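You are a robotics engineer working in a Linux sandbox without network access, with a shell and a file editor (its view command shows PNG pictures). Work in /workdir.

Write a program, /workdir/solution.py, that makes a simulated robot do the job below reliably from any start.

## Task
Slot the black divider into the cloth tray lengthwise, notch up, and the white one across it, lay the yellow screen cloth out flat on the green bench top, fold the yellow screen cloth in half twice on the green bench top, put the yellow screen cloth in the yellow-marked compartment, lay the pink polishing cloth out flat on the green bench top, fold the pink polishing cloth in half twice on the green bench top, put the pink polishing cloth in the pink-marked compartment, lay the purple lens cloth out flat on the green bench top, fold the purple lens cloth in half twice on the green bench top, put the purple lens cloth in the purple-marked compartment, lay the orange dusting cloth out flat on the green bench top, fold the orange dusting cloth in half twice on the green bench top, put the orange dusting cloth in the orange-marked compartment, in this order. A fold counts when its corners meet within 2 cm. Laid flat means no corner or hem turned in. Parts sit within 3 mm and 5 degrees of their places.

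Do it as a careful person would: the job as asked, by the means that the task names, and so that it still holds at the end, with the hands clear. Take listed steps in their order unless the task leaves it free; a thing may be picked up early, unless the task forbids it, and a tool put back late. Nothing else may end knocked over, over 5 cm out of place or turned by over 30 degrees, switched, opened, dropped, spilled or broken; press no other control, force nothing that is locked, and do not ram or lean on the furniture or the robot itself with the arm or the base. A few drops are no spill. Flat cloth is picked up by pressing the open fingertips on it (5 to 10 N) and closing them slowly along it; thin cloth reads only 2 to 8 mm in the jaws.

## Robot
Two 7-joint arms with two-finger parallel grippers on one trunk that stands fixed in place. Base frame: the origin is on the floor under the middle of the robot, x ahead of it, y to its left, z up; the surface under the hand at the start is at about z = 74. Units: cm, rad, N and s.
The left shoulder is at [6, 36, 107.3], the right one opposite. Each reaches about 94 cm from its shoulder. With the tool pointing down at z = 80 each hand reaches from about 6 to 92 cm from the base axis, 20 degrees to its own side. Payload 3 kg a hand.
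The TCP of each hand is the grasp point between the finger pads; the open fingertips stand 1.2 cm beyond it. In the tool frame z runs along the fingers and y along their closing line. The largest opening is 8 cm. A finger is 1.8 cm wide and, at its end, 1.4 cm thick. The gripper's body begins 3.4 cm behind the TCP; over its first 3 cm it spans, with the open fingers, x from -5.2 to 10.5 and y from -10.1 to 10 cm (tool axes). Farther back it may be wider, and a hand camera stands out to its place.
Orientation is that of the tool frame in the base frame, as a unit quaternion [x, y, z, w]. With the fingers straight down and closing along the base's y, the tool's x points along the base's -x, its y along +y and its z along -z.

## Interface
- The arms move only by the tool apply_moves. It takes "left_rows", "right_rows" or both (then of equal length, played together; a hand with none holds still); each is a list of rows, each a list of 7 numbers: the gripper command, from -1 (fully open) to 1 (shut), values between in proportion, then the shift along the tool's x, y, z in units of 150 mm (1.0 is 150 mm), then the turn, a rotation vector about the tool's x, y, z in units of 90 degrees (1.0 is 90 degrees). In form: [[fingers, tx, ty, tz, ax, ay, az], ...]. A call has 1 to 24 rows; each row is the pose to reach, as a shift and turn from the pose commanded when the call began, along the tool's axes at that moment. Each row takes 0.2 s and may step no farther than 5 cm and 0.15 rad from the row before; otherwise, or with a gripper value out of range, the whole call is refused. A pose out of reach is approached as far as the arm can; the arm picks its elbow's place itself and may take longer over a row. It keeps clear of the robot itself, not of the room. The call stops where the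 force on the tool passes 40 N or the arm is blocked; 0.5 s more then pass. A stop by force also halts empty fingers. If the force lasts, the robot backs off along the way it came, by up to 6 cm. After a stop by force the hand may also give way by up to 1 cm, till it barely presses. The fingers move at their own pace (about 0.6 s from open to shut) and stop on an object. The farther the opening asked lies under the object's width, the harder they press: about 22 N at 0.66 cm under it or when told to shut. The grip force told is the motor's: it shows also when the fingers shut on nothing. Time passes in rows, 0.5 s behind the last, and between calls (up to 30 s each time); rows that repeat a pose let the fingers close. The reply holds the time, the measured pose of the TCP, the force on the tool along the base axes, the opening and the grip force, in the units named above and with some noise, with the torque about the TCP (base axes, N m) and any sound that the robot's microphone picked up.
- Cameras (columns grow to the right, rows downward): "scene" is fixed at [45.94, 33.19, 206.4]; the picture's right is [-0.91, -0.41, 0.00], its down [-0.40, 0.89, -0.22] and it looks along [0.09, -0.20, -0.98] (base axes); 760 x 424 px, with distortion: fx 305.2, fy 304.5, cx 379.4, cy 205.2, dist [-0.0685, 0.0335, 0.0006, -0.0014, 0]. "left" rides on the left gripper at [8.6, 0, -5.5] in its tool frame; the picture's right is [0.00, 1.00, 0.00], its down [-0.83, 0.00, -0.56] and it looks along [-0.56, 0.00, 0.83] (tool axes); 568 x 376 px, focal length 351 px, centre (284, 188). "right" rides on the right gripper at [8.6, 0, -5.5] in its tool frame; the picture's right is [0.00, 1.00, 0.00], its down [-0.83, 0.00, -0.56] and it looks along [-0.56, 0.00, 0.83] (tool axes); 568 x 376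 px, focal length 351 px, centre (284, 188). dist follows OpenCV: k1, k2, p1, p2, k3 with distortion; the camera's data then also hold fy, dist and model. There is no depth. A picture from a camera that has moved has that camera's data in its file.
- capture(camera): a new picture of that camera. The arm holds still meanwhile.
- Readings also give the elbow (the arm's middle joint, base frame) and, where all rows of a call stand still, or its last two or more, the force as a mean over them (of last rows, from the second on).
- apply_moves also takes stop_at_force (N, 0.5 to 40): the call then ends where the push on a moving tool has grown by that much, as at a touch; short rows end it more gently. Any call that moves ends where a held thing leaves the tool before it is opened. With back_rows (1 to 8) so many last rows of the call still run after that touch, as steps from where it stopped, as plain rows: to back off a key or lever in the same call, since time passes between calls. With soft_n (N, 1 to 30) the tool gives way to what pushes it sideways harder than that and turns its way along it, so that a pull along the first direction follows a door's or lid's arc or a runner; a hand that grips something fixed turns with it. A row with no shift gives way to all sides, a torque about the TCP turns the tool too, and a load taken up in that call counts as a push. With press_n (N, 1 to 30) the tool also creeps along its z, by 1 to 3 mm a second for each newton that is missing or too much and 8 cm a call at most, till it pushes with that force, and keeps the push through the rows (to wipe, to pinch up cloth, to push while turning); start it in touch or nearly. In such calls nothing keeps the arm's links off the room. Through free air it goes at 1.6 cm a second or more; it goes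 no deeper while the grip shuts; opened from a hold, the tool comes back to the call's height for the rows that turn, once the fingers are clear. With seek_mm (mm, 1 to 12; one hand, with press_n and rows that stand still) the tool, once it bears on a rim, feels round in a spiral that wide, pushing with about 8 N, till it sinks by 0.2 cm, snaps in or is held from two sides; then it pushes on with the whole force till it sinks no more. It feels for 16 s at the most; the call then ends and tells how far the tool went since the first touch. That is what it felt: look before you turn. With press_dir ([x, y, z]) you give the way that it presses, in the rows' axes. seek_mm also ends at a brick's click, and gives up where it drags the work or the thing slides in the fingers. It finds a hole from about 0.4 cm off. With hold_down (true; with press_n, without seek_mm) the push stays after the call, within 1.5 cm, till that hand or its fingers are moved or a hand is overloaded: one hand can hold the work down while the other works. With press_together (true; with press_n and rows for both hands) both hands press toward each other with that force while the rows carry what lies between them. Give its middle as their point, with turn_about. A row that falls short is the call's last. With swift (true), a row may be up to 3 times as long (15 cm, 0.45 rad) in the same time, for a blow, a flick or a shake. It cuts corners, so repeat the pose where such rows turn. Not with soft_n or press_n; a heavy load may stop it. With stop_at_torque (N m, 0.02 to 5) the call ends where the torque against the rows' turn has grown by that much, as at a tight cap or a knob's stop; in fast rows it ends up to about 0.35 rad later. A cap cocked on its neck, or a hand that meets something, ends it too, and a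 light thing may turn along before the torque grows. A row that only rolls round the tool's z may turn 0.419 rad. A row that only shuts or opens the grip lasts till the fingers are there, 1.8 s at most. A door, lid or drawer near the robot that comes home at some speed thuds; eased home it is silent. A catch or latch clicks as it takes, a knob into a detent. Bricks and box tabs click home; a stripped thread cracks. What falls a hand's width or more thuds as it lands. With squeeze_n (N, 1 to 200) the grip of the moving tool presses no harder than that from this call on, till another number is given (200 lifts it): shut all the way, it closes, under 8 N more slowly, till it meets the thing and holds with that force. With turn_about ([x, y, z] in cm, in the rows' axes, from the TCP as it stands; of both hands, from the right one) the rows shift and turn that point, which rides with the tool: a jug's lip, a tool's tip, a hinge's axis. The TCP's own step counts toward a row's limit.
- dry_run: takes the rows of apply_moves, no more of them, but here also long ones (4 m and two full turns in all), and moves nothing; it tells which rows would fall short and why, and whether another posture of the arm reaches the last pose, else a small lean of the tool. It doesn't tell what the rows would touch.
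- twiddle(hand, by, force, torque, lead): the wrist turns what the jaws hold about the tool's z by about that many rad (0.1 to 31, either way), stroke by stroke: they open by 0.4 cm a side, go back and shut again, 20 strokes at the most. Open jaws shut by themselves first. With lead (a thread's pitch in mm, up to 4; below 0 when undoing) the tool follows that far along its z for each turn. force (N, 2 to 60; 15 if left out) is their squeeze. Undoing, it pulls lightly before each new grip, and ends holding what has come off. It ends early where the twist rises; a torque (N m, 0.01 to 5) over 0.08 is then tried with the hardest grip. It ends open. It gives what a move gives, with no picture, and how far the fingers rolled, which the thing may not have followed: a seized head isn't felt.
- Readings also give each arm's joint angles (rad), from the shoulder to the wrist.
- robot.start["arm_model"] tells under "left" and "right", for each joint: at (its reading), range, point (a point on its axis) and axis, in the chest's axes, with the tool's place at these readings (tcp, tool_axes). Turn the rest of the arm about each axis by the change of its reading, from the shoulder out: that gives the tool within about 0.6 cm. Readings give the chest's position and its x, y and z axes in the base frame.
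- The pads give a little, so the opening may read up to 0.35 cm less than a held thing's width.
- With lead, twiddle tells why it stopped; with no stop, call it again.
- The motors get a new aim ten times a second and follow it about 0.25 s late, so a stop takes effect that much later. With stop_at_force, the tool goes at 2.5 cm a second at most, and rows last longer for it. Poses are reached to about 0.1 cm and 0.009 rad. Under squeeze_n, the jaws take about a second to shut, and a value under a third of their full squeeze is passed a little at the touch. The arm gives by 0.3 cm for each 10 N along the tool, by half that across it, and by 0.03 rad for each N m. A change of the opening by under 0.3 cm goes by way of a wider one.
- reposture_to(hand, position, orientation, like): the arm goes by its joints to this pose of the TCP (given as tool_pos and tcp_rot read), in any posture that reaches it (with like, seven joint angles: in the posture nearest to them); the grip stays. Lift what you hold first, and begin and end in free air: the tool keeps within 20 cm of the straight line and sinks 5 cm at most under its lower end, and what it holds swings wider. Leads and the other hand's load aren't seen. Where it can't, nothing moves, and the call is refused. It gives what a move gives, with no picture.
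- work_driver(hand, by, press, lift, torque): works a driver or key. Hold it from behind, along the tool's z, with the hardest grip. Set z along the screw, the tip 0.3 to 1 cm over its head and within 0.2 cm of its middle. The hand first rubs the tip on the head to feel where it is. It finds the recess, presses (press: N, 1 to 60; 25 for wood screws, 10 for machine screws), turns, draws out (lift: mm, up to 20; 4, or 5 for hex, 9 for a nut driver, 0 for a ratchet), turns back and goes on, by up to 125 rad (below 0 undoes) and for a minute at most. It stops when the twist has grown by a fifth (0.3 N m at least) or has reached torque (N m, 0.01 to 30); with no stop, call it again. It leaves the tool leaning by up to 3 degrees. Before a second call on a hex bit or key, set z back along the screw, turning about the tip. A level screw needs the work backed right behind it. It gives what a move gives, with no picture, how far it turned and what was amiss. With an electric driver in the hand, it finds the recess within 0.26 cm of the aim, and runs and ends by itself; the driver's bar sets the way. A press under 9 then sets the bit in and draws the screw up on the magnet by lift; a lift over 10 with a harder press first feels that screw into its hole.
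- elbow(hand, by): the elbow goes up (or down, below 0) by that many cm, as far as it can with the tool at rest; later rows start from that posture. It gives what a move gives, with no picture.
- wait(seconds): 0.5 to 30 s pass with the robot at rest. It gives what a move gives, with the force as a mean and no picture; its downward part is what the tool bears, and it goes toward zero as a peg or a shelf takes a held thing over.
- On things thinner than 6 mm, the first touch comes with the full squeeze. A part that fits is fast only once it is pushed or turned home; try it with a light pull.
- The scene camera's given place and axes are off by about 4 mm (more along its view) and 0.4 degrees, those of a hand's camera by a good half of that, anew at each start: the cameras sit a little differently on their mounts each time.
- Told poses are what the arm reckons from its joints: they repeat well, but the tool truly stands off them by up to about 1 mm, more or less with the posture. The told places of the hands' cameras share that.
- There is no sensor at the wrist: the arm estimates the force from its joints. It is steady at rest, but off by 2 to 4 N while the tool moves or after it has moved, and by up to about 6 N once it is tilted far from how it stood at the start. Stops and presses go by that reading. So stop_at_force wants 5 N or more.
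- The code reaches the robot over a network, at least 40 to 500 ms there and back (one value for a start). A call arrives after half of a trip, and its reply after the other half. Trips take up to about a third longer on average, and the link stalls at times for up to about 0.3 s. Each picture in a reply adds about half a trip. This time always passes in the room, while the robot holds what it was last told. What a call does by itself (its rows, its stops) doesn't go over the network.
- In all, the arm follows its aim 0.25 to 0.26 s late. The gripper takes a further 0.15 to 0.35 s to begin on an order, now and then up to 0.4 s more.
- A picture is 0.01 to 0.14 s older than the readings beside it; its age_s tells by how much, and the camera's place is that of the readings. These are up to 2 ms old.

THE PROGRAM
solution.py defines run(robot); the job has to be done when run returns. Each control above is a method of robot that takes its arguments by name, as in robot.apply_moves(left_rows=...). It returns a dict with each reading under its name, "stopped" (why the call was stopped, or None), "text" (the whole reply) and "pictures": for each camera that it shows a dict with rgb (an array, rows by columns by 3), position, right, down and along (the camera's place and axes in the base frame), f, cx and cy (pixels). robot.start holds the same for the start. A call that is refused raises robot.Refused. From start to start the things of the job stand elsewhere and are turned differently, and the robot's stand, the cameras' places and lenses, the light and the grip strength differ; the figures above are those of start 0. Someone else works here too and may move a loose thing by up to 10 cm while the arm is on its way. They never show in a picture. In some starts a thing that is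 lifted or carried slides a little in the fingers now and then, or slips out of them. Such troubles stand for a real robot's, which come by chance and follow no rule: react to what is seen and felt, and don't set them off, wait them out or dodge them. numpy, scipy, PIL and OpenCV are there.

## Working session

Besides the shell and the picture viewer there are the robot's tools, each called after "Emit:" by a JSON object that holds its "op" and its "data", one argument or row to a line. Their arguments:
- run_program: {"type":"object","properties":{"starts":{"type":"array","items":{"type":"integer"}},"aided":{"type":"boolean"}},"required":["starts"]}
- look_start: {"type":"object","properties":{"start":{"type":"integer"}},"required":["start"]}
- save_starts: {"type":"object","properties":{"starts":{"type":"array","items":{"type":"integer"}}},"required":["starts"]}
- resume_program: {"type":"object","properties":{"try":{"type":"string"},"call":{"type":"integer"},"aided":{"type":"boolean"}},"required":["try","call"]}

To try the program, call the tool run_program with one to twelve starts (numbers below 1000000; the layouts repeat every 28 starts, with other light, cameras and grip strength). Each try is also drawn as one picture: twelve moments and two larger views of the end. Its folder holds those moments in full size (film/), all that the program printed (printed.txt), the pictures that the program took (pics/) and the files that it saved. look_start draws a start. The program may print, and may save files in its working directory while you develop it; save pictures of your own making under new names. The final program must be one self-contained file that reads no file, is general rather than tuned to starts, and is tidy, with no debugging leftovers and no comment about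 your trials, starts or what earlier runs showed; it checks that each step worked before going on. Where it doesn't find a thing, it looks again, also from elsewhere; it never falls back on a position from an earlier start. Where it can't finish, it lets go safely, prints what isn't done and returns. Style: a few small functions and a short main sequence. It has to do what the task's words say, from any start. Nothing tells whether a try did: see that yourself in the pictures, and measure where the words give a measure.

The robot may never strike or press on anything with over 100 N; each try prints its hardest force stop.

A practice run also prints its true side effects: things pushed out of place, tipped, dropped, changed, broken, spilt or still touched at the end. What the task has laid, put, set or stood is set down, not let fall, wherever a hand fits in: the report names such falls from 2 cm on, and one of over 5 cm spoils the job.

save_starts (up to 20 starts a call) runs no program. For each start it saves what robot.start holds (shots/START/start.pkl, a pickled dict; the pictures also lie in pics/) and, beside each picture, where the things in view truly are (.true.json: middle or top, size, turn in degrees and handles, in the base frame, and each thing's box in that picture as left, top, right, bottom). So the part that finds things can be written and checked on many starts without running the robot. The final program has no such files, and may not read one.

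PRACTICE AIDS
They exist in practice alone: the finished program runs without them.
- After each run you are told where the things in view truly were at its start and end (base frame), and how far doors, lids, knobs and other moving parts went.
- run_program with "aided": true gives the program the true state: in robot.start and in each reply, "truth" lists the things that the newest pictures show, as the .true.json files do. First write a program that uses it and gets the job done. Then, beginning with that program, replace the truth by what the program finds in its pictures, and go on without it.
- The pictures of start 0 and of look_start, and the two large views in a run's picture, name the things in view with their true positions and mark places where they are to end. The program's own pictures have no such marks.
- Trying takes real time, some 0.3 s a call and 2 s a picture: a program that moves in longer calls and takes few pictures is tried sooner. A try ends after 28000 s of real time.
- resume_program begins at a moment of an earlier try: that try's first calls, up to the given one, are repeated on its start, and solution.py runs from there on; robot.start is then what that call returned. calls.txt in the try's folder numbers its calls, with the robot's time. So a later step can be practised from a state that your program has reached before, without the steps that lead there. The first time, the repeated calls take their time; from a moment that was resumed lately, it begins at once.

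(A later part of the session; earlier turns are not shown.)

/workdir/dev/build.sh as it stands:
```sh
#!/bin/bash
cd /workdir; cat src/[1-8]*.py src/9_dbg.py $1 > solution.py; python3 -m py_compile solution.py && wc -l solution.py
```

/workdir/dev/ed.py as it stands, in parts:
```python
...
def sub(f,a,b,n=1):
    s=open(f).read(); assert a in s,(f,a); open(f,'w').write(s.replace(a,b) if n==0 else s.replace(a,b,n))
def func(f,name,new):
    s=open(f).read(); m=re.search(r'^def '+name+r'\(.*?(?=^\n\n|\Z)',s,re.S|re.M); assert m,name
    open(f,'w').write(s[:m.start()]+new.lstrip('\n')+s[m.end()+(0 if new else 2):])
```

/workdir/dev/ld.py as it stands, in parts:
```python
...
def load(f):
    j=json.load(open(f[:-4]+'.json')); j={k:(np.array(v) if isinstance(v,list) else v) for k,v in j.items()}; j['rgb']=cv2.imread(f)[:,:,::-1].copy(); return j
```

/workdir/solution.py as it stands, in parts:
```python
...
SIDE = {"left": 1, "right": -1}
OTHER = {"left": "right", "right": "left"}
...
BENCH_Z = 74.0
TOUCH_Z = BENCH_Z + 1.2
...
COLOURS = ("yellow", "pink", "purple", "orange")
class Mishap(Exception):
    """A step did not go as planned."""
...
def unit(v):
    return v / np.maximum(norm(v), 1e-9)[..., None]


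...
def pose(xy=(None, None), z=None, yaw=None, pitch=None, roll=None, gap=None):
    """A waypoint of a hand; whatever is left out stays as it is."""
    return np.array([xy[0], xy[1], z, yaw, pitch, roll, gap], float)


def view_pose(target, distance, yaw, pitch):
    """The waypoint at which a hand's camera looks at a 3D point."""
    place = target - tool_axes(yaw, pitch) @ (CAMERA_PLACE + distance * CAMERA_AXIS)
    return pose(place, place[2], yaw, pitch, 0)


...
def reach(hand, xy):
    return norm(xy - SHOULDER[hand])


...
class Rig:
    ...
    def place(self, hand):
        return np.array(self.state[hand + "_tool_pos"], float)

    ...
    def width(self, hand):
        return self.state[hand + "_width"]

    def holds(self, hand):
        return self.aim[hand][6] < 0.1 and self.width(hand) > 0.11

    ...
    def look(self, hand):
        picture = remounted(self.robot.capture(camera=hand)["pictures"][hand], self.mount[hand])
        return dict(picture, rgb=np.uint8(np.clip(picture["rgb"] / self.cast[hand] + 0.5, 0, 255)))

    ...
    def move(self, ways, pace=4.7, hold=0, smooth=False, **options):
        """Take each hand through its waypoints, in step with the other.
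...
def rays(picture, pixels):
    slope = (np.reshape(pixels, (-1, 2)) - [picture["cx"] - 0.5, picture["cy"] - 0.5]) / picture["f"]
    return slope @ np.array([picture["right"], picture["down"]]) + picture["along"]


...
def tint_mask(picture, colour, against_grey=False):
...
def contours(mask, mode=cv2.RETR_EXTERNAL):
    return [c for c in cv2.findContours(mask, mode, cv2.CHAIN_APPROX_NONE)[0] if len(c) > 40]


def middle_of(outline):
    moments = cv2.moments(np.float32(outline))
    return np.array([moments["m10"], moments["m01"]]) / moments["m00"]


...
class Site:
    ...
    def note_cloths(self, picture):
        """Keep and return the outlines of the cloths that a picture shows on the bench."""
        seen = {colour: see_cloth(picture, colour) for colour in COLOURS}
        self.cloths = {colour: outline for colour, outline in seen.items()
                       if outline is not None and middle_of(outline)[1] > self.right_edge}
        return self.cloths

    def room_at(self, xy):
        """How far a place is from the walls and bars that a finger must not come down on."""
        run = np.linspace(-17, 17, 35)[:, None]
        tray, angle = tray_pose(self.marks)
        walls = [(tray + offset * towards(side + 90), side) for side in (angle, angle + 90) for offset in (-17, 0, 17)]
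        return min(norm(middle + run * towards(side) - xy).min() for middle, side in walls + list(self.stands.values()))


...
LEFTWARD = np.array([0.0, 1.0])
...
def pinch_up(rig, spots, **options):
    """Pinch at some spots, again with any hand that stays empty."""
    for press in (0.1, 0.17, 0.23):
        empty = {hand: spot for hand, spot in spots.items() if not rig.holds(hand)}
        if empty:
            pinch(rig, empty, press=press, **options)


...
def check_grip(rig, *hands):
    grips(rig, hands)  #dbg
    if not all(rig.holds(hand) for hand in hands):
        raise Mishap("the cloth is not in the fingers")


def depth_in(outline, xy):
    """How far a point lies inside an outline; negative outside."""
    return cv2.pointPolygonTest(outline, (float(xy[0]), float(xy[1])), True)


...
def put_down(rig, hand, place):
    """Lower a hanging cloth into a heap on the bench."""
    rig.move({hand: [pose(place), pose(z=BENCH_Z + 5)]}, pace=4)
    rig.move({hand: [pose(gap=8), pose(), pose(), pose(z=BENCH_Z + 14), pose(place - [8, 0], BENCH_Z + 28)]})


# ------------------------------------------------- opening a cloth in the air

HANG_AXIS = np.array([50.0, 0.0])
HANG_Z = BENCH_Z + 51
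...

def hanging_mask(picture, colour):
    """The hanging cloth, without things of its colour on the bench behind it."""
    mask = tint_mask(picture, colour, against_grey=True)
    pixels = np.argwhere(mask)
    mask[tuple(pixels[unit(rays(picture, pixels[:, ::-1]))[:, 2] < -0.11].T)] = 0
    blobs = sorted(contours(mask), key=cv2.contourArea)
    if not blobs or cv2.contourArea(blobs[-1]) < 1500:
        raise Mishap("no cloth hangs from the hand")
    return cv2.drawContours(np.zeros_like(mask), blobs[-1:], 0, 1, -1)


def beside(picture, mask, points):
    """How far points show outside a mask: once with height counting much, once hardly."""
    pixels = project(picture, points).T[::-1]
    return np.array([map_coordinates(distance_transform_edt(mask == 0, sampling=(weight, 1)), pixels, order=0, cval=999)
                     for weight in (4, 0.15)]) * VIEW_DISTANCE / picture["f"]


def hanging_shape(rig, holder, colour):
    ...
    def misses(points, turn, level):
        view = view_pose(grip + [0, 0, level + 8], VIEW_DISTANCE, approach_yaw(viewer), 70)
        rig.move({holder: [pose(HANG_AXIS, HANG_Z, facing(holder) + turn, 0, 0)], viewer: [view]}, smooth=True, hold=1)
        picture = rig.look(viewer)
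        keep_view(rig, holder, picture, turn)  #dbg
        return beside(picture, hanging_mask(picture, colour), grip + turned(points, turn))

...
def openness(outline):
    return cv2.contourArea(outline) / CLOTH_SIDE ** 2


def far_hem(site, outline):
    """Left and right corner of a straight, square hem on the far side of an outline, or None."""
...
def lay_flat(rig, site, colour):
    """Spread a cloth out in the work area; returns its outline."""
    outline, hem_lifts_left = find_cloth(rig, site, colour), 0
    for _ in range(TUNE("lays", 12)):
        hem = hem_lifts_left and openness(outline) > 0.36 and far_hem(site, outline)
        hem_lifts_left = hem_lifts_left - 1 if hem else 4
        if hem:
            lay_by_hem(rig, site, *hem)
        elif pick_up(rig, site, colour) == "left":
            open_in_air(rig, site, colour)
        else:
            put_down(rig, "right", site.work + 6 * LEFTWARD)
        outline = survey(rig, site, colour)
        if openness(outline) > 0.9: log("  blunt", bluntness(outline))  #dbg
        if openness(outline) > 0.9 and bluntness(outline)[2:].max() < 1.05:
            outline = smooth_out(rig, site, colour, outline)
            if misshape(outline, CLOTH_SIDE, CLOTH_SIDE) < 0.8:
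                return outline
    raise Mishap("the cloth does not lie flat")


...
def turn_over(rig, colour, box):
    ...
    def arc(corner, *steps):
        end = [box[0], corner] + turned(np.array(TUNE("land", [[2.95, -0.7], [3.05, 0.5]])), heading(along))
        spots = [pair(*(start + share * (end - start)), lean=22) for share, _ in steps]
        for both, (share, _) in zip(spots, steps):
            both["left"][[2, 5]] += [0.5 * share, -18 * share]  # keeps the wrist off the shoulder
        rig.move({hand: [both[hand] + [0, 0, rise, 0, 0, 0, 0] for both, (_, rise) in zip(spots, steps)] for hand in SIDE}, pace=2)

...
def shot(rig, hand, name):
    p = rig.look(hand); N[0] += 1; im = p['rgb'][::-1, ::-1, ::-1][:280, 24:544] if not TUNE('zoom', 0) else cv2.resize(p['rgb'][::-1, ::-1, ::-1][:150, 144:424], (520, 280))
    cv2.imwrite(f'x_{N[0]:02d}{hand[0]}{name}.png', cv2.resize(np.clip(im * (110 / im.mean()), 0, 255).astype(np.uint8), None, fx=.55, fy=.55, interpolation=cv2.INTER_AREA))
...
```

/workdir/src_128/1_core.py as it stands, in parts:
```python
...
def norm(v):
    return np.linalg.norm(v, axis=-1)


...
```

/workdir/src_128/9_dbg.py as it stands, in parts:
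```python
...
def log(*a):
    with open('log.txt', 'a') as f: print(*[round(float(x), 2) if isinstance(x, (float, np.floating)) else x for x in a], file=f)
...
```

View /workdir/view/a.png

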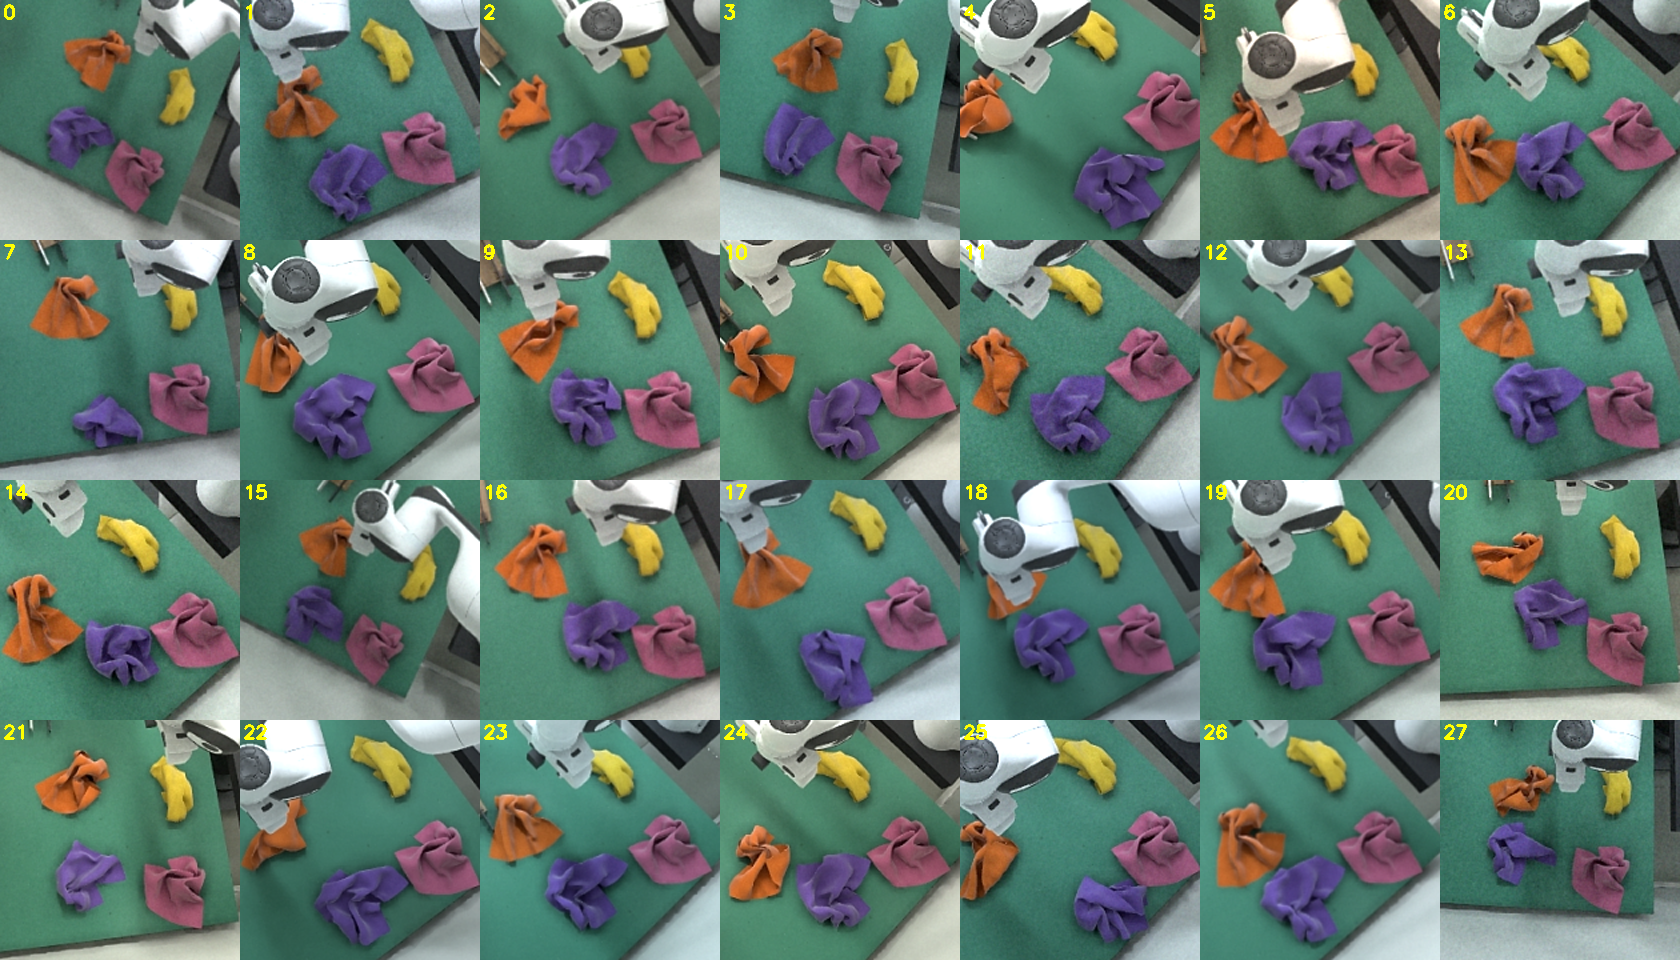

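```bash
cd /workdir; cat > dev/acc.py <<'E'
import re,glob,sys,numpy as np
rows=[]
for r in sys.argv[1:]:
  for f in sorted(glob.glob(f'runs/{r}_*/log.txt')):
    L=open(f).read().split('\n'); cur=None
    for i,l in enumerate(L):
        if 'rel folded' in l:
            c=np.array(eval(l[l.find('[['):l.rfind(']]')+2])); m=re.search(r'\[(.*)\] blunt (\S+) ragged (\S+)',L[i+1])
            cur=dict(run=f[5:17],c=c,sides=np.array(m[1].split(),float),b=float(m[2]),r=float(m[3]),s=None,end=L[i+2][:60] if 'MISHAP' in L[i+2] else ''); rows.append(cur)
        if 'rel stowed' in l and cur:
            cur['s']=np.array(eval(l[l.find('[['):l.rfind(']]')+2])); cur['in']=L[i+1][8:]; cur['end']=L[i+2][:12]
def gap(c,k=3): return np.linalg.norm(c[:,None,:k]-c[:,:k],axis=-1).max()
for q in sorted(rows,key=lambda q:max(q['b'],q['r'])):
    ms=max(q['b'],q['r'],*0.6*np.abs(np.sort(q['sides'])-[12.6,12.6,13.1,13.1]))
    print(q['run'],'b%.2f r%.2f m%.2f'%(q['b'],q['r'],ms),'gap %.1f/%.1f'%(gap(q['c']),gap(q['c'],2)),(q['c'][:,:2]-q['c'][3,:2])[:3].round(1).tolist(),'' if q['s'] is None else 'IN %.1f/%.1f %s'%(gap(q['s']),gap(q['s'],2),(q['s']-q['s'][3])[:3].round(1).tolist()),q['end'][:6])
E
python3 dev/acc.py 127 128
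```

```text
127_start212 b0.26 r0.26 m0.26 gap 1.2/1.2 [[-0.2, 0.7], [-0.1, 0.6], [0.1, -0.5]] IN 0.7/0.7 [[-0.4, -0.0, 0.5], [-0.1, -0.4, 0.4], [0.2, 0.2, 0.3]] DONE p
127_start210 b0.24 r0.28 m0.37 gap 0.9/0.4 [[0.2, 0.2], [0.0, 0.4], [-0.2, 0.2]] IN 1.2/1.1 [[0.2, 0.7, 0.8], [0.2, -0.4, 0.3], [0.4, -0.1, 0.1]] DONE p
128_start224 b0.29 r0.30 m0.38 gap 1.1/1.0 [[0.3, 0.0], [0.5, -0.3], [-0.5, 0.0]] IN 1.7/1.5 [[0.4, 1.1, 1.0], [0.4, 1.0, 0.6], [0.7, -0.4, 0.2]] DONE p
128_start206 b0.36 r0.27 m0.36 gap 1.2/0.8 [[0.4, -0.3], [0.3, -0.2], [-0.4, -0.1]] IN 1.5/1.4 [[0.5, 1.3, 0.6], [0.6, 0.7, 0.5], [0.8, -0.1, 0.2]] DONE y
127_start209 b0.37 r0.26 m0.37 gap 1.1/0.9 [[0.5, -0.5], [0.2, -0.3], [-0.2, 0.0]] IN 1.6/1.2 [[0.0, 0.7, 1.2], [0.2, -0.1, 0.4], [0.2, -0.5, 0.1]] DONE y
127_start219 b0.32 r0.37 m0.51 gap 1.2/0.6 [[-0.2, 0.6], [0.1, 0.5], [0.0, 0.0]] IN 1.3/0.7 [[-0.3, 0.2, 1.3], [-0.1, -0.2, 1.1], [0.2, -0.3, 0.6]] DONE p
128_start224 b0.37 r0.25 m0.37 gap 0.5/0.4 [[0.1, 0.2], [0.0, -0.1], [-0.1, -0.2]] IN 1.2/0.9 [[0.6, 0.6, 0.8], [0.8, 0.4, 0.4], [0.8, 0.3, 0.2]] DONE y
128_start230 b0.32 r0.39 m0.39 gap 0.7/0.6 [[0.2, 0.1], [-0.2, 0.1], [-0.4, 0.2]] IN 1.4/1.1 [[0.4, 0.3, 1.0], [1.0, -0.5, 0.9], [0.5, -0.7, 0.6]] DONE p
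127_start208 b0.45 r0.33 m0.52 gap 1.5/1.5 [[-0.2, 0.1], [-1.4, 0.4], [-0.8, 0.0]] IN 1.1/1.0 [[0.3, 0.2, 0.8], [0.5, -0.8, 0.4], [0.6, -0.3, 0.4]] DONE p
128_start235 b0.45 r0.35 m0.45 gap 1.3/0.8 [[-0.7, -0.3], [-0.2, -0.3], [0.0, -0.2]] IN 2.2/1.9 [[1.8, 0.5, 0.3], [1.5, 0.4, 1.5], [0.7, 0.2, 0.2]] DONE y
128_start230 b0.48 r0.44 m0.48 gap 1.6/1.6 [[0.8, -0.5], [0.9, -0.7], [-0.5, 0.1]] IN 1.9/1.9 [[0.0, 1.2, 0.7], [0.1, 1.5, 0.5], [0.7, -0.3, 0.4]] DONE p
127_start217 b0.50 r0.34 m0.50 gap 1.5/1.5 [[-0.7, 1.0], [-0.5, 0.4], [0.3, -0.1]] IN 0.5/0.4 [[-0.1, -0.1, 0.5], [0.2, 0.0, 0.3], [0.1, 0.2, 0.2]] DONE o
128_start232 b0.52 r0.42 m0.52 gap 1.5/1.5 [[1.2, -0.5], [1.1, -0.3], [-0.2, -0.1]] IN 1.9/1.8 [[0.1, 1.7, 0.6], [-0.1, 1.4, 0.4], [0.8, 0.0, 0.2]] DONE y
128_start224 b0.54 r0.49 m0.54 gap 1.4/1.3 [[0.3, -0.3], [0.2, 0.3], [-0.9, 0.3]] IN 2.0/2.0 [[-0.1, 0.9, 0.7], [0.1, 0.1, 0.6], [0.8, -0.9, 0.4]] DONE p
128_start229 b0.50 r0.54 m0.56 gap 2.5/2.5 [[-1.3, 1.0], [-2.5, -0.1], [-0.1, 0.0]] IN 16.4/16.4 [[10.3, -6.3, 1.0], [12.0, -6.5, 0.0], [-4.2, -8.8, 0.0]] MISHAP
127_start208 b0.57 r0.47 m0.77 gap 1.8/1.6 [[0.0, 0.2], [-1.5, 0.4], [-1.4, 0.1]]  MISHAP
128_start235 b0.59 r0.51 m0.59 gap 2.5/2.5 [[1.6, -0.7], [2.4, -0.8], [0.0, -0.4]] IN 3.2/3.2 [[-0.7, 2.8, 0.4], [-1.1, 3.0, 0.3], [0.3, 0.4, 0.2]] DONE p
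128_start226 b0.60 r0.43 m0.60 gap 1.4/1.3 [[0.2, -0.6], [-0.8, -0.5], [-1.0, -0.1]] IN 2.0/1.7 [[0.8, 1.1, 1.1], [1.4, -0.2, 0.2], [1.2, -0.6, 0.1]] DONE y
127_start223 b0.61 r0.48 m0.61 gap 1.3/1.3 [[0.6, -0.7], [0.7, -0.7], [-0.3, 0.1]] IN 2.2/2.1 [[-0.4, 1.5, 0.7], [0.5, 1.1, 0.4], [0.5, -0.4, 0.1]] DONE y
128_start230 b0.65 r0.60 m0.65 gap 1.8/1.7 [[1.0, -0.7], [0.8, -0.5], [-0.5, -0.0]] IN 1.7/1.7 [[0.0, 1.4, 0.7], [-0.2, 1.1, 0.2], [0.5, -0.2, 0.2]] DONE y
128_start231 b0.65 r0.51 m0.65 gap 1.0/0.9 [[0.2, -0.1], [-0.7, 0.2], [-0.4, -0.4]] IN 1.1/1.1 [[0.4, 0.7, 0.6], [0.5, -0.4, 0.3], [0.7, -0.2, 0.2]] DONE y
128_start231 b0.65 r0.50 m0.65 gap 1.6/1.4 [[-0.1, 0.2], [-1.0, 0.4], [0.3, 0.0]] IN 1.8/1.7 [[0.4, 0.2, 1.0], [1.1, -1.1, 0.0], [0.1, 0.3, 0.5]] DONE p
128_start247 b0.66 r0.58 m0.66 gap 2.0/1.9 [[0.8, -0.7], [1.0, -0.6], [-0.8, 0.1]] IN 2.9/2.6 [[1.6, 2.1, 1.2], [1.1, 1.6, 0.9], [1.7, -0.4, 0.8]] DONE y
128_start226 b0.73 r0.48 m0.73 gap 2.0/1.9 [[1.1, -0.2], [1.1, -0.2], [-0.7, 0.5]]  MISHAP
128_start225 b0.81 r0.73 m0.81 gap 2.3/2.3 [[-1.0, -0.8], [0.7, -0.4], [-1.3, 0.7]]  MISHAP
127_start212 b0.84 r0.58 m0.84 gap 1.9/1.6 [[-0.7, 0.2], [-1.5, 0.4], [-0.2, -0.3]] IN 3.0/3.0 [[1.8, -0.1, 0.6], [2.2, -2.0, 0.0], [0.4, 0.0, 0.2]] DONE p
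127_start205 b0.88 r0.63 m0.88 gap 2.0/1.7 [[-0.3, 0.2], [-1.4, 0.7], [0.1, -0.2]] IN 2.0/1.9 [[0.2, 0.5, 0.7], [1.2, -1.1, 0.0], [0.4, 0.4, 0.2]] MISHAP
127_start223 b0.88 r0.74 m0.88 gap 3.6/2.1 [[-1.8, -0.1], [-1.7, 0.1], [0.3, -0.5]]  MISHAP
128_start228 b0.89 r0.61 m0.89 gap 1.4/1.2 [[0.5, -0.8], [-0.3, 0.1], [0.2, -0.6]]  MISHAP
128_start227 b0.92 r0.80 m0.92 gap 2.9/2.7 [[0.6, -0.8], [-0.7, -0.7], [-1.7, 0.7]]  MISHAP
128_start229 b1.02 r0.80 m1.02 gap 2.7/2.6 [[-2.0, -1.6], [-1.3, -1.2], [-0.3, -0.3]]  MISHAP
128_start232 b1.03 r0.69 m1.03 gap 2.3/2.3 [[-2.2, 0.4], [-2.2, 0.7], [-1.4, 0.4]]  MISHAP
127_start213 b1.09 r0.85 m1.09 gap 2.1/1.9 [[-0.7, 0.2], [-1.8, 0.6], [-0.1, -0.3]]  MISHAP
128_start225 b1.15 r0.78 m1.15 gap 1.8/1.6 [[-0.4, 0.5], [-1.2, 0.8], [0.0, -0.2]]  MISHAP
128_start229 b1.16 r0.94 m1.16 gap 3.6/2.8 [[-1.3, 1.5], [-2.2, 1.3], [0.2, -0.2]]  MISHAP
127_start210 b1.23 r0.92 m1.23 gap 2.9/2.9 [[2.4, -1.3], [1.2, -0.9], [-0.1, 0.1]]  MISHAP
127_start209 b1.28 r0.92 m1.28 gap 2.5/2.2 [[-1.2, 1.8], [-1.5, 0.7], [-0.2, -0.2]]  MISHAP
128_start228 b1.31 r0.86 m1.31 gap 2.9/2.8 [[0.8, -0.8], [-0.3, 0.0], [-1.3, 1.1]]  MISHAP
128_start247 b1.35 r0.92 m1.35 gap 3.3/3.3 [[2.0, -1.3], [1.4, -0.9], [-0.8, 0.4]]  MISHAP
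127_start205 b1.36 r0.97 m1.36 gap 2.4/2.2 [[-0.3, 0.8], [-1.0, 1.4], [0.2, -0.4]]  MISHAP
127_start208 b1.51 r1.06 m1.51 gap 2.5/2.4 [[-1.5, 1.9], [-1.8, 1.6], [-0.2, 0.0]]  MISHAP
128_start235 b1.55 r1.24 m1.55 gap 2.9/2.7 [[0.7, -0.6], [-0.1, -0.3], [-1.5, 1.0]]  MISHAP
128_start227 b1.70 r1.21 m1.70 gap 3.6/3.6 [[0.5, 0.0], [-1.1, 1.2], [1.2, -1.6]]  MISHAP
```

```bash
cd /workdir; cat > dev/stage.py <<'E'
import re,glob,sys,numpy as np
np.set_printoptions(precision=1,suppress=True,linewidth=250,sign=' ')
def arr(l): return np.array(eval(l[l.find('[['):l.rfind(']]')+2]))
rows=[]
for r in sys.argv[1:]:
  for f in sorted(glob.glob(f'runs/{r}_*/log.txt')):
    L=open(f).read().split('\n'); q={}
    for i,l in enumerate(L):
        if 'rel strip' in l: q=dict(run=f[5:17].replace('start',''),strip=arr(l),iron=[],v='A')
        if 'variant' in l: q['v']=l[-1]
        if 'end moved' in l: q['moved']=np.array(eval(l[l.find('['):]))
        if 'rel land' in l: q['land']=arr(l); q['g']=L[i-1][9:]
        if 'rel opened' in l: q['open']=arr(l)
        if 'rel ironed' in l: q['iron'].append(arr(l))
        if 'rel folded' in l: q['fold']=arr(l); q['b']=float(re.search(r'blunt (\S+)',L[i+1])[1]); rows.append(q)
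f=lambda a:' '.join('%4.1f,%4.1f'%tuple(p[:2]) for p in a)
for q in sorted(rows,key=lambda q:(q['v'],q['b'])):
    s=q['strip']
    print(q['run'],q['v'],'b%.2f'%q['b'],'S',f([s[1]-s[0],s[2]-s[3]]),'mv',f([q['moved']]),'| L',f(q['land']),'| O',f(q['open'][:2]),'| F',f(q['fold']))
E
python3 dev/stage.py 127 128
```

```text
127_210 A b0.24 S  0.1, 0.1  0.0,-0.1 mv  0.5,-0.0 | L  3.3, 0.5  3.2, 0.4 -0.1, 0.2  0.1, 0.1 | O  1.6, 0.2  0.3, 0.5 | F  0.2, 0.2  0.0, 0.4 -0.2, 0.2  0.0, 0.0
127_212 A b0.26 S  0.2, 0.0  0.1,-0.2 mv  0.7,-0.0 | L  3.4, 1.0  3.3, 0.6  0.8, 0.1  0.4, 0.4 | O  1.3, 1.3  1.1, 0.8 | F  0.3, 1.0  0.4, 0.9  0.6,-0.2  0.5, 0.3
127_219 A b0.32 S  0.3, 0.1  0.3, 0.0 mv  0.5,-0.0 | L  3.3, 0.9  3.2, 0.3  0.1, 0.1 -0.0, 0.1 | O  1.4, 1.1  1.0, 0.8 | F -0.2, 0.7  0.1, 0.6 -0.0, 0.1 -0.0, 0.1
128_230 A b0.32 S  0.6,-0.4  0.6, 0.3 mv -0.1,-0.0 | L  3.1, 0.4  3.0, 0.1  0.4, 0.4  0.0,-0.2 | O  1.4, 0.7  0.4, 0.1 | F  0.2,-0.1 -0.2,-0.1 -0.4, 0.0  0.0,-0.2
128_206 A b0.36 S -0.3, 0.2 -0.4,-0.2 mv  0.5,-0.0 | L  3.6, 0.7  3.6, 0.2 -0.1, 0.3  0.3, 0.3 | O  1.6, 0.5  1.0, 0.3 | F  0.7, 0.1  0.6, 0.2 -0.1, 0.3  0.3, 0.4
127_209 A b0.37 S  0.2, 0.2  0.4,-0.3 mv  0.3,-0.0 | L  3.2, 0.1  3.1,-0.2  0.1, 0.5  0.2, 0.1 | O  2.0,-0.3  0.7, 0.0 | F  0.7,-0.4  0.4,-0.2  0.0, 0.1  0.2, 0.1
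128_224 A b0.37 S  0.0,-1.1 -0.1,-0.3 mv  0.6,-0.0 | L  3.7, 1.1  3.7,-0.0  0.0,-0.2  0.1, 0.1 | O  0.7, 0.9  0.6, 0.4 | F  0.2, 0.3  0.1,-0.0  0.0,-0.1  0.1, 0.1
127_208 A b0.45 S -0.2, 0.3 -0.4,-0.2 mv -0.1, 0.0 | L  2.7, 0.6  2.6, 0.3 -0.4, 0.3  0.5, 0.2 | O  1.5, 0.3 -0.9, 0.9 | F  0.3, 0.3 -0.9, 0.6 -0.3, 0.2  0.5, 0.2
127_217 A b0.50 S  0.9,-0.2  0.7,-0.2 mv  0.3,-0.0 | L  3.0, 1.0  2.9, 0.4  0.8, 0.0  0.1, 0.2 | O  0.8, 1.7  0.7, 0.5 | F -0.6, 1.2 -0.4, 0.6  0.4, 0.1  0.1, 0.2
128_232 A b0.52 S  0.1, 0.2  0.0, 0.0 mv  0.6,-0.0 | L  3.7,-0.0  3.7, 0.2 -0.1, 0.0 -0.0, 0.1 | O  2.2, 0.0  1.5,-0.1 | F  1.6,-0.6  1.5,-0.4  0.2,-0.2  0.4,-0.1
128_224 A b0.54 S -0.5, 0.0 -0.5,-0.1 mv -0.0, 0.0 | L  3.2,-0.3  3.2,-0.2 -0.3,-0.2  0.2,-0.3 | O  1.7,-0.4  0.7, 0.1 | F  0.5,-0.6  0.4, 0.0 -0.7, 0.0  0.2,-0.3
127_208 A b0.57 S -0.1,-0.1 -0.1,-0.1 mv  0.4,-0.0 | L  3.2, 0.7  3.2, 0.3 -0.7, 0.2  0.7, 0.2 | O  1.8, 0.6 -0.2, 0.6 | F  0.7, 0.4 -0.8, 0.6 -0.7, 0.3  0.7, 0.2
128_235 A b0.59 S  0.6,-0.1  0.3,-0.2 mv  0.6,-0.0 | L  3.7, 0.7  3.6, 0.0  0.4,-0.2  0.1, 0.2 | O  2.8,-0.1  2.5,-0.5 | F  1.7,-0.6  2.5,-0.7  0.1,-0.3  0.1, 0.1
127_223 A b0.61 S  0.3, 0.0  0.0,-0.2 mv  0.3,-0.0 | L  3.2, 0.2  3.2,-0.3 -0.2, 0.5  0.0, 0.3 | O  1.7,-0.3  1.5,-0.3 | F  0.6,-0.4  0.7,-0.4 -0.3, 0.4  0.0, 0.3
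128_230 A b0.65 S -0.7, 0.4 -0.4, 0.0 mv  0.7,-0.0 | L  3.9, 0.1  3.8, 0.0  0.2, 0.1  0.5, 0.0 | O  2.7,-0.5  1.9,-0.3 | F  1.5,-0.7  1.3,-0.5  0.0,-0.0  0.5, 0.0
128_231 A b0.65 S  0.5,-0.1  0.4, 0.3 mv  0.6,-0.0 | L  3.7, 0.5  3.6, 0.1  0.7, 0.4  0.3, 0.3 | O  2.5, 0.3  0.4, 0.4 | F  0.2, 0.5 -0.7, 0.7  0.6, 0.3  0.3, 0.3
128_247 A b0.66 S -0.4, 0.2 -0.5,-0.4 mv  1.2,-0.0 | L  4.2, 0.4  4.2, 0.4 -0.1, 0.3  0.5, 0.4 | O  3.0, 0.0  2.2,-0.1 | F  1.3,-0.3  1.5,-0.2 -0.3, 0.5  0.5, 0.4
128_226 A b0.73 S -1.1,-0.1 -0.6, 0.4 mv  0.8,-0.0 | L  3.9, 0.2  3.9, 0.2  0.1, 0.2  0.7,-0.2 | O  2.6, 0.1  2.3,-0.3 | F  1.8,-0.4  1.8,-0.4 -0.0, 0.3  0.7,-0.2
127_212 A b0.84 S  0.6, 0.2  0.2,-0.4 mv  0.5,-0.0 | L  3.4, 0.9  3.3, 0.4  0.4, 0.1  0.3, 0.4 | O -0.6, 0.9 -0.8, 0.8 | F -0.4, 0.6 -1.2, 0.8  0.1, 0.1  0.3, 0.4
127_205 A b0.88 S  0.4, 0.3  0.2,-0.3 mv  0.6,-0.0 | L  3.3, 0.7  3.3, 0.4  0.5, 0.1  0.2, 0.3 | O  2.0,-0.3 -0.6, 0.3 | F  0.0, 0.4 -1.1, 0.9  0.4, 0.0  0.3, 0.2
127_223 A b0.88 S -0.1, 0.1 -0.1,-0.0 mv  1.0,-0.0 | L  3.8, 1.0  3.8,-0.3  1.3,-0.5  1.1,-0.1 | O  1.2,-0.0  1.0, 0.9 | F -0.7,-0.2 -0.6, 0.0  1.4,-0.6  1.1,-0.1
128_228 A b0.89 S -0.7, 0.3 -0.4,-0.0 mv  1.0,-0.0 | L  4.2,-0.0  4.0, 0.3  1.1,-0.5  0.2, 0.3 | O  2.7,-0.5  1.0, 0.5 | F  0.9,-0.5  0.1, 0.4  0.6,-0.3  0.4, 0.3
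128_229 A b1.02 S  0.5,-0.2  0.7, 0.2 mv  0.6,-0.0 | L  3.8, 0.9  3.8, 0.1  0.8, 0.1  0.2, 0.1 | O  5.1, 0.3  3.3,-0.0 | F -1.4,-1.6 -0.7,-1.2  0.3,-0.3  0.6,-0.0
127_213 A b1.09 S  0.3, 0.2  0.0,-0.3 mv  0.7,-0.0 | L  3.6, 0.8  3.6, 0.2  0.9, 0.1  0.9, 0.5 | O  2.1, 0.3  0.1, 0.7 | F  0.2, 0.7 -0.9, 1.1  0.8, 0.2  0.9, 0.5
128_225 A b1.15 S  0.2, 0.2  0.1,-0.3 mv  0.2,-0.0 | L  3.3, 0.5  3.2, 0.1  0.4, 0.2  0.4, 0.3 | O  1.5, 0.3 -0.0, 0.6 | F -0.0, 0.8 -0.8, 1.1  0.4, 0.1  0.4, 0.3
127_210 A b1.23 S  0.3, 0.1  0.2, 0.0 mv  0.4,-0.0 | L  4.4, 0.5  3.1,-0.2  0.2, 0.3 -0.2, 0.1 | O  4.4,-0.3  2.0,-0.6 | F  2.6,-1.3  1.4,-0.9  0.1, 0.1  0.2,-0.0
127_209 A b1.28 S  1.7,-1.4  0.3,-0.3 mv  1.4,-0.3 | L  4.0, 2.1  4.1, 0.0  1.8,-0.5  1.5,-0.4 | O  1.9, 1.4  0.8, 0.3 | F  0.3, 1.4 -0.0, 0.3  1.3,-0.6  1.5,-0.4
127_205 A b1.36 S  0.7, 0.2  0.7,-0.6 mv  0.9,-0.1 | L  3.7, 0.7  3.6, 0.8  0.7, 0.2  0.3, 0.6 | O  1.2, 2.0  0.0, 1.8 | F  0.1, 1.5 -0.6, 2.1  0.6, 0.3  0.4, 0.7
127_208 A b1.51 S  0.2, 0.0  0.3,-0.2 mv  0.6,-0.0 | L  3.5, 0.9  3.5, 0.6  0.4, 0.5  0.6, 0.2 | O  1.7, 1.0  0.4, 1.2 | F -0.7, 2.1 -1.0, 1.8  0.6, 0.2  0.8, 0.2
128_227 A b1.70 S  0.2, 0.2  0.0, 0.1 mv  0.8,-0.0 | L  3.9, 0.4  3.9, 0.7  1.6,-1.1  0.1, 0.3 | O  2.4, 0.3 -0.7, 1.5 | F  0.6, 0.3 -1.0, 1.5  1.3,-1.3  0.1, 0.3
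128_224 B b0.29 S -0.3, 0.0 -0.1,-0.2 mv  0.5,-0.0 | L  3.3, 0.8  3.3,-0.1 -0.4, 0.0  0.1,-0.1 | O  2.3, 0.6  1.3,-0.1 | F  0.4,-0.1  0.6,-0.4 -0.4,-0.1  0.1,-0.1
128_235 B b0.45 S -2.1, 1.3  0.5,-0.4 mv  1.5,-0.0 | L  4.2, 0.4  4.2, 1.9  1.3,-0.1  1.2,-0.0 | O  1.4,-0.1  3.9, 0.7 | F  0.5,-0.1  1.0,-0.1  1.2,-0.0  1.2, 0.2
128_230 B b0.48 S -0.3, 0.0 -0.3,-0.1 mv  0.7,-0.0 | L  3.4, 0.0  3.5,-0.7  0.2, 0.0  0.5, 0.0 | O  2.3,-0.1  1.9,-0.6 | F  1.3,-0.5  1.4,-0.7  0.0, 0.1  0.5, 0.0
128_229 B b0.50 S  2.1,-1.5  0.1,-0.1 mv  1.5,-0.0 | L  4.3, 2.1  4.4, 0.2  1.1,-0.2  1.3,-0.1 | O  2.5, 1.2  0.2,-0.4 | F  0.0, 0.8 -1.2,-0.3  1.2,-0.2  1.3,-0.2
128_226 B b0.60 S -0.4, 0.3 -0.2,-0.1 mv  1.0,-0.3 | L  3.8, 0.1  3.8,-0.5 -0.4,-0.5  0.4, 0.2 | O  2.0, 0.5 -0.1,-0.4 | F  0.7,-0.5 -0.3,-0.4 -0.5,-0.0  0.5, 0.1
128_231 B b0.65 S -0.1, 0.4 -0.1, 0.1 mv  0.8,-0.0 | L  3.5, 0.4  3.5, 0.2 -0.0,-0.2  0.4, 0.2 | O  1.4, 0.7 -0.0, 0.4 | F  0.6, 0.1 -0.3, 0.4 -0.0,-0.2  0.4, 0.2
128_225 B b0.81 S -1.1,-0.3 -0.5, 0.5 mv  2.4,-0.6 | L  5.3, 0.1  5.2,-1.0  1.6, 0.3  2.6,-0.5 | O  2.9,-0.9  3.8,-0.8 | F  1.6,-1.3  3.3,-0.9  1.3, 0.2  2.6,-0.5
128_227 B b0.92 S -0.2,-0.1 -0.2, 0.0 mv  0.5,-0.0 | L  3.3,-0.0  3.2,-0.4 -1.8, 0.8  0.1, 0.1 | O  2.1,-0.5  0.1,-0.5 | F  0.7,-0.7 -0.6,-0.6 -1.6, 0.8  0.1, 0.1
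128_232 B b1.03 S  0.4,-0.2  0.1,-0.1 mv  1.6,-0.4 | L  4.4, 0.4  4.4,-0.5  0.2,-0.4  1.3,-0.6 | O  1.6,-0.1  0.8,-0.2 | F -0.9,-0.2 -0.9, 0.1 -0.1,-0.2  1.3,-0.6
128_229 B b1.16 S  0.2,-0.5  0.4,-0.3 mv  1.7,-0.0 | L  4.4, 1.7  4.4, 0.1  1.6,-0.3  1.4,-0.1 | O  1.7, 1.6 -1.1, 1.4 | F  0.1, 1.4 -0.8, 1.2  1.6,-0.3  1.4,-0.1
128_228 B b1.31 S -0.4, 0.3 -0.1,-0.2 mv  0.5,-0.0 | L  3.3, 0.1  3.1, 0.1 -1.5, 1.2 -0.2, 0.2 | O  1.9,-0.4  0.4, 0.1 | F  0.7,-0.7 -0.4, 0.1 -1.4, 1.2 -0.1, 0.1
128_247 B b1.35 S -0.2,-0.2  0.0, 0.0 mv  0.8,-0.0 | L  3.6, 1.1  3.7, 0.2 -0.5, 0.7  0.1, 0.4 | O  2.7, 0.4  1.8, 0.1 | F  2.4,-1.0  1.8,-0.6 -0.4, 0.7  0.4, 0.3
128_235 B b1.55 S  0.1, 0.1 -0.1,-0.1 mv  0.6,-0.0 | L  3.4, 0.0  3.3, 0.1 -1.1, 1.2  0.2, 0.1 | O  2.3,-0.4  0.6,-0.1 | F  0.9,-0.5  0.1,-0.2 -1.3, 1.1  0.2, 0.1
```

```bash
cd /workdir; cat dev/ed.py; cat > /tmp/e.py <<'E'
exec(open('/workdir/dev/ed.py').read())
sub(L,'[[2.95, -0.7], [3.05, 0.5]]','[[2.7, -0.65], [2.8, 0.62]]')
func(L,'pick_up','''def free_spot(site, colour, hands):
    """The best of some hands to take a cloth, however it lies, and a spot on it that is clear of other things."""
    outline, others = site.cloths[colour], [site.cloths[other] for other in site.cloths if other != colour]

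    def drawback(hand, xy):
        crowding = sum(max(0, 6 + depth_in(other, xy)) for other in others) + 3 * max(0, 7 - site.room_at(xy))
        strain = max(0, abs(reach(hand, xy) - 54) - 22) + 2 * (hand == "right")
        return norm(xy - site.work) + 5 * (2 * max(0, 3.5 - depth_in(outline, xy)) + crowding + strain)

    grid = middle_of(outline) + np.mgrid[-14:14:0.7, -14:14:0.7].reshape(2, -1).T
    return min(((hand, xy) for xy in grid if depth_in(outline, xy) > 0 for hand in hands), key=lambda choice: drawback(*choice))


def pick_up(rig, site, colour, hands=SIDE, lift=33):
    """Lift a cloth; returns the hand that holds it."""
    hand, spot = free_spot(site, colour, hands)
    if norm(rig.place(OTHER[hand])[:2] - spot) < 30 and not rig.holds(OTHER[hand]):
        rig.move({OTHER[hand]: [rig.rest[OTHER[hand]]]})
    pinch_up(rig, {hand: pose(spot, TOUCH_Z, 0, 0, 0, 5.5)}, height=1.6)
    rig.move({hand: [pose(z=BENCH_Z + 10), pose(spot + 4 * unit(site.work - spot), BENCH_Z + lift)]}, pace=3.5)
    check_grip(rig, hand)
    return hand
''')
sub(L,'''

# ------------------------------------------------- opening a cloth in the air''','''

def set_aside(rig, site, stray, colour):
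    """Take a stray cloth out of the work area. The right hand holds back the one that stays, as the two may cling."""
    aside = site.tray + [10, 80]
    pick_up(rig, site, stray, ["left"], 14)
    rig.move({"left": [pose(aside)], "right": [view_pose(np.append(site.work + 12 * LEFTWARD, BENCH_Z), 45, 60, -15)]}, pace=3.5)
    shot(rig, "right", "aside")  #dbg
    if colour in site.note_cloths(rig.look("right")):
        pick_up(rig, site, colour, ["right"], 14)
        rig.move({"left": [pose(aside + [17, 0])], "right": [pose(site.work - [10, 8], BENCH_Z + 20)]}, pace=2)
        log("   pulled", rig.state["t"], rig.state["left_force"], rig.state["right_force"], rig.width("left"), rig.width("right"))  #dbg
        put_down(rig, "right", site.work)
    put_down(rig, "left", aside)


# ------------------------------------------------- opening a cloth in the air''')
func(L,'hanging_mask','''def hanging_mask(picture, colour):
    """A hanging cloth, without things of its colour on the bench behind it."""
    mask = tint_mask(picture, colour, against_grey=True)
    pixels = np.argwhere(mask)
    mask[tuple(pixels[unit(rays(picture, pixels[:, ::-1]))[:, 2] < -0.11].T)] = 0
    return cv2.drawContours(np.zeros_like(mask), sorted(contours(mask), key=cv2.contourArea)[-1:], -1, 1, -1)


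def hanging_alone(picture, colour):
    """The mask of a cloth that has to hang there by itself."""
    mask = hanging_mask(picture, colour)
    if mask.sum() < 1500:
        raise Mishap("no cloth hangs from the hand")
    if any((hanging_mask(picture, other) & tint_mask(picture, other) > mask).sum() > 2500 for other in COLOURS):
        raise Mishap("two cloths cling together")
    return mask
''')
sub(L,'beside(picture, hanging_mask(picture, colour), grip','beside(picture, hanging_alone(picture, colour), grip')
sub(L,'''        hem = hem_lifts_left and openness(outline) > 0.36 and far_hem(site, outline)
        hem_lifts_left = hem_lifts_left - 1 if hem else 4
        if hem:''','''        strays = [other for other, seen in site.cloths.items() if other != colour and norm(seen - site.work).min() < 19]
        hem = not strays and hem_lifts_left and openness(outline) > 0.36 and far_hem(site, outline)
        hem_lifts_left = hem_lifts_left - 1 if hem else 4
        if strays:
            log("  STRAY", strays)  #dbg
            set_aside(rig, site, strays[0], colour)
        elif hem:''')
E
python3 /tmp/e.py; bash dev/build.sh
cat > dev/cling.py <<'E'
import sys,glob,pickle; sys.path.insert(0,'/workdir')
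from solution import *
res=[]
for f in sorted(glob.glob('runs/12[678]_*/views.pkl')):
    fh=open(f,'rb'); i=0; best=(0,)
    while True:
        try: v=pickle.load(fh)
        except EOFError: break
        i+=1
        if i%5 not in (1,4) and '128_start206' not in f: continue
        p=dict(v['pic'],rgb=cv2.imdecode(v['pic']['rgb'],1)); m=hanging_mask(p,v['col'])
        a=max((int((hanging_mask(p,o)&tint_mask(p,o)>m).sum()),o,v['col'],v['t']) for o in COLOURS if o!=v['col'])
        if '128_start206' in f: print(a[0],end=' ')
        best=max(best,a)
    print(f,i,best)
E
time python3 dev/cling.py
```

```text
import re
C,V,T,L,M,D=['/workdir/src/'+n+'.py' for n in ('1_core','2_vision','3_tray','4_cloth','5_main','9_dbg')]
def sub(f,a,b,n=1):
    s=open(f).read(); assert a in s,(f,a); open(f,'w').write(s.replace(a,b) if n==0 else s.replace(a,b,n))
def func(f,name,new):
    s=open(f).read(); m=re.search(r'^def '+name+r'\(.*?(?=^\n\n|\Z)',s,re.S|re.M); assert m,name
    open(f,'w').write(s[:m.start()]+new.lstrip('\n')+s[m.end()+(0 if new else 2):])
1526 solution.py
runs/126_start191/views.pkl 35 (225, 'orange', 'yellow', 454.0)
runs/126_start192/views.pkl 15 (149, 'orange', 'yellow', 444.8)
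runs/126_start193/views.pkl 35 (173, 'orange', 'yellow', 473.0)
runs/126_start194/views.pkl 20 (189, 'orange', 'pink', 578.5)
runs/126_start195/views.pkl 20 (0, 'purple', 'yellow', 496.3)
runs/126_start196/views.pkl 30 (245, 'orange', 'yellow', 525.2)
runs/126_start197/views.pkl 15 (160, 'orange', 'yellow', 478.5)
runs/126_start198/views.pkl 40 (196, 'orange', 'yellow', 579.9)
runs/126_start199/views.pkl 25 (233, 'orange', 'pink', 481.7)
runs/126_start200/views.pkl 65 (218, 'orange', 'yellow', 379.2)
runs/126_start203/views.pkl 55 (248, 'orange', 'yellow', 474.8)
runs/126_start204/views.pkl 60 (258, 'orange', 'yellow', 800.4)
runs/127_start205/views.pkl 30 (192, 'orange', 'purple', 310.8)
runs/127_start207/views.pkl 30 (151, 'yellow', 'pink', 328.0)
runs/127_start208/views.pkl 30 (206, 'orange', 'purple', 582.3)
runs/127_start209/views.pkl 30 (143, 'orange', 'yellow', 218.3)
runs/127_start210/views.pkl 25 (175, 'orange', 'purple', 327.8)
runs/127_start211/views.pkl 55 (243, 'orange', 'purple', 292.9)
runs/127_start212/views.pkl 25 (190, 'orange', 'purple', 704.8)
runs/127_start213/views.pkl 45 (93, 'yellow', 'orange', 804.9)
runs/127_start217/views.pkl 10 (66, 'yellow', 'orange', 344.1)
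runs/127_start219/views.pkl 30 (215, 'orange', 'purple', 309.5)
runs/127_start223/views.pkl 45 (208, 'orange', 'yellow', 240.9)
0 0 0 0 0 179 227 199 173 199 12846 601 590 1296 2039 13526 9803 6456 8989 9649 5619 7379 9689 10170 6616 19879 4666 5731 7707 8187 2314 1701 1648 1204 1205 18387 14849 13829 14106 18176 7946 9014 8557 9281 9784 10508 10916 12268 6534 13127 7333 6494 8063 9331 10056 16574 18956 10273 6189 9032 runs/128_start206/views.pkl 60 (19879, 'purple', 'pink', 788.6)
runs/128_start224/views.pkl 30 (153, 'orange', 'purple', 961.3)
runs/128_start225/views.pkl 40 (161, 'orange', 'yellow', 133.9)
runs/128_start226/views.pkl 35 (213, 'orange', 'yellow', 138.5)
runs/128_start227/views.pkl 50 (276, 'orange', 'yellow', 838.2)
runs/128_start228/views.pkl 30 (198, 'orange', 'yellow', 655.4)
runs/128_start229/views.pkl 35 (162, 'orange', 'yellow', 582.2)
runs/128_start230/views.pkl 25 (176, 'orange', 'purple', 950.1)
runs/128_start231/views.pkl 35 (191, 'orange', 'pink', 575.4)
runs/128_start232/views.pkl 50 (216, 'orange', 'pink', 901.1)
runs/128_start235/views.pkl 30 (238, 'orange', 'pink', 497.7)
runs/128_start247/views.pkl 35 (161, 'orange', 'yellow', 199.1)
real	0m26.881s
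user	0m20.710s
sys	0m7.801s
```

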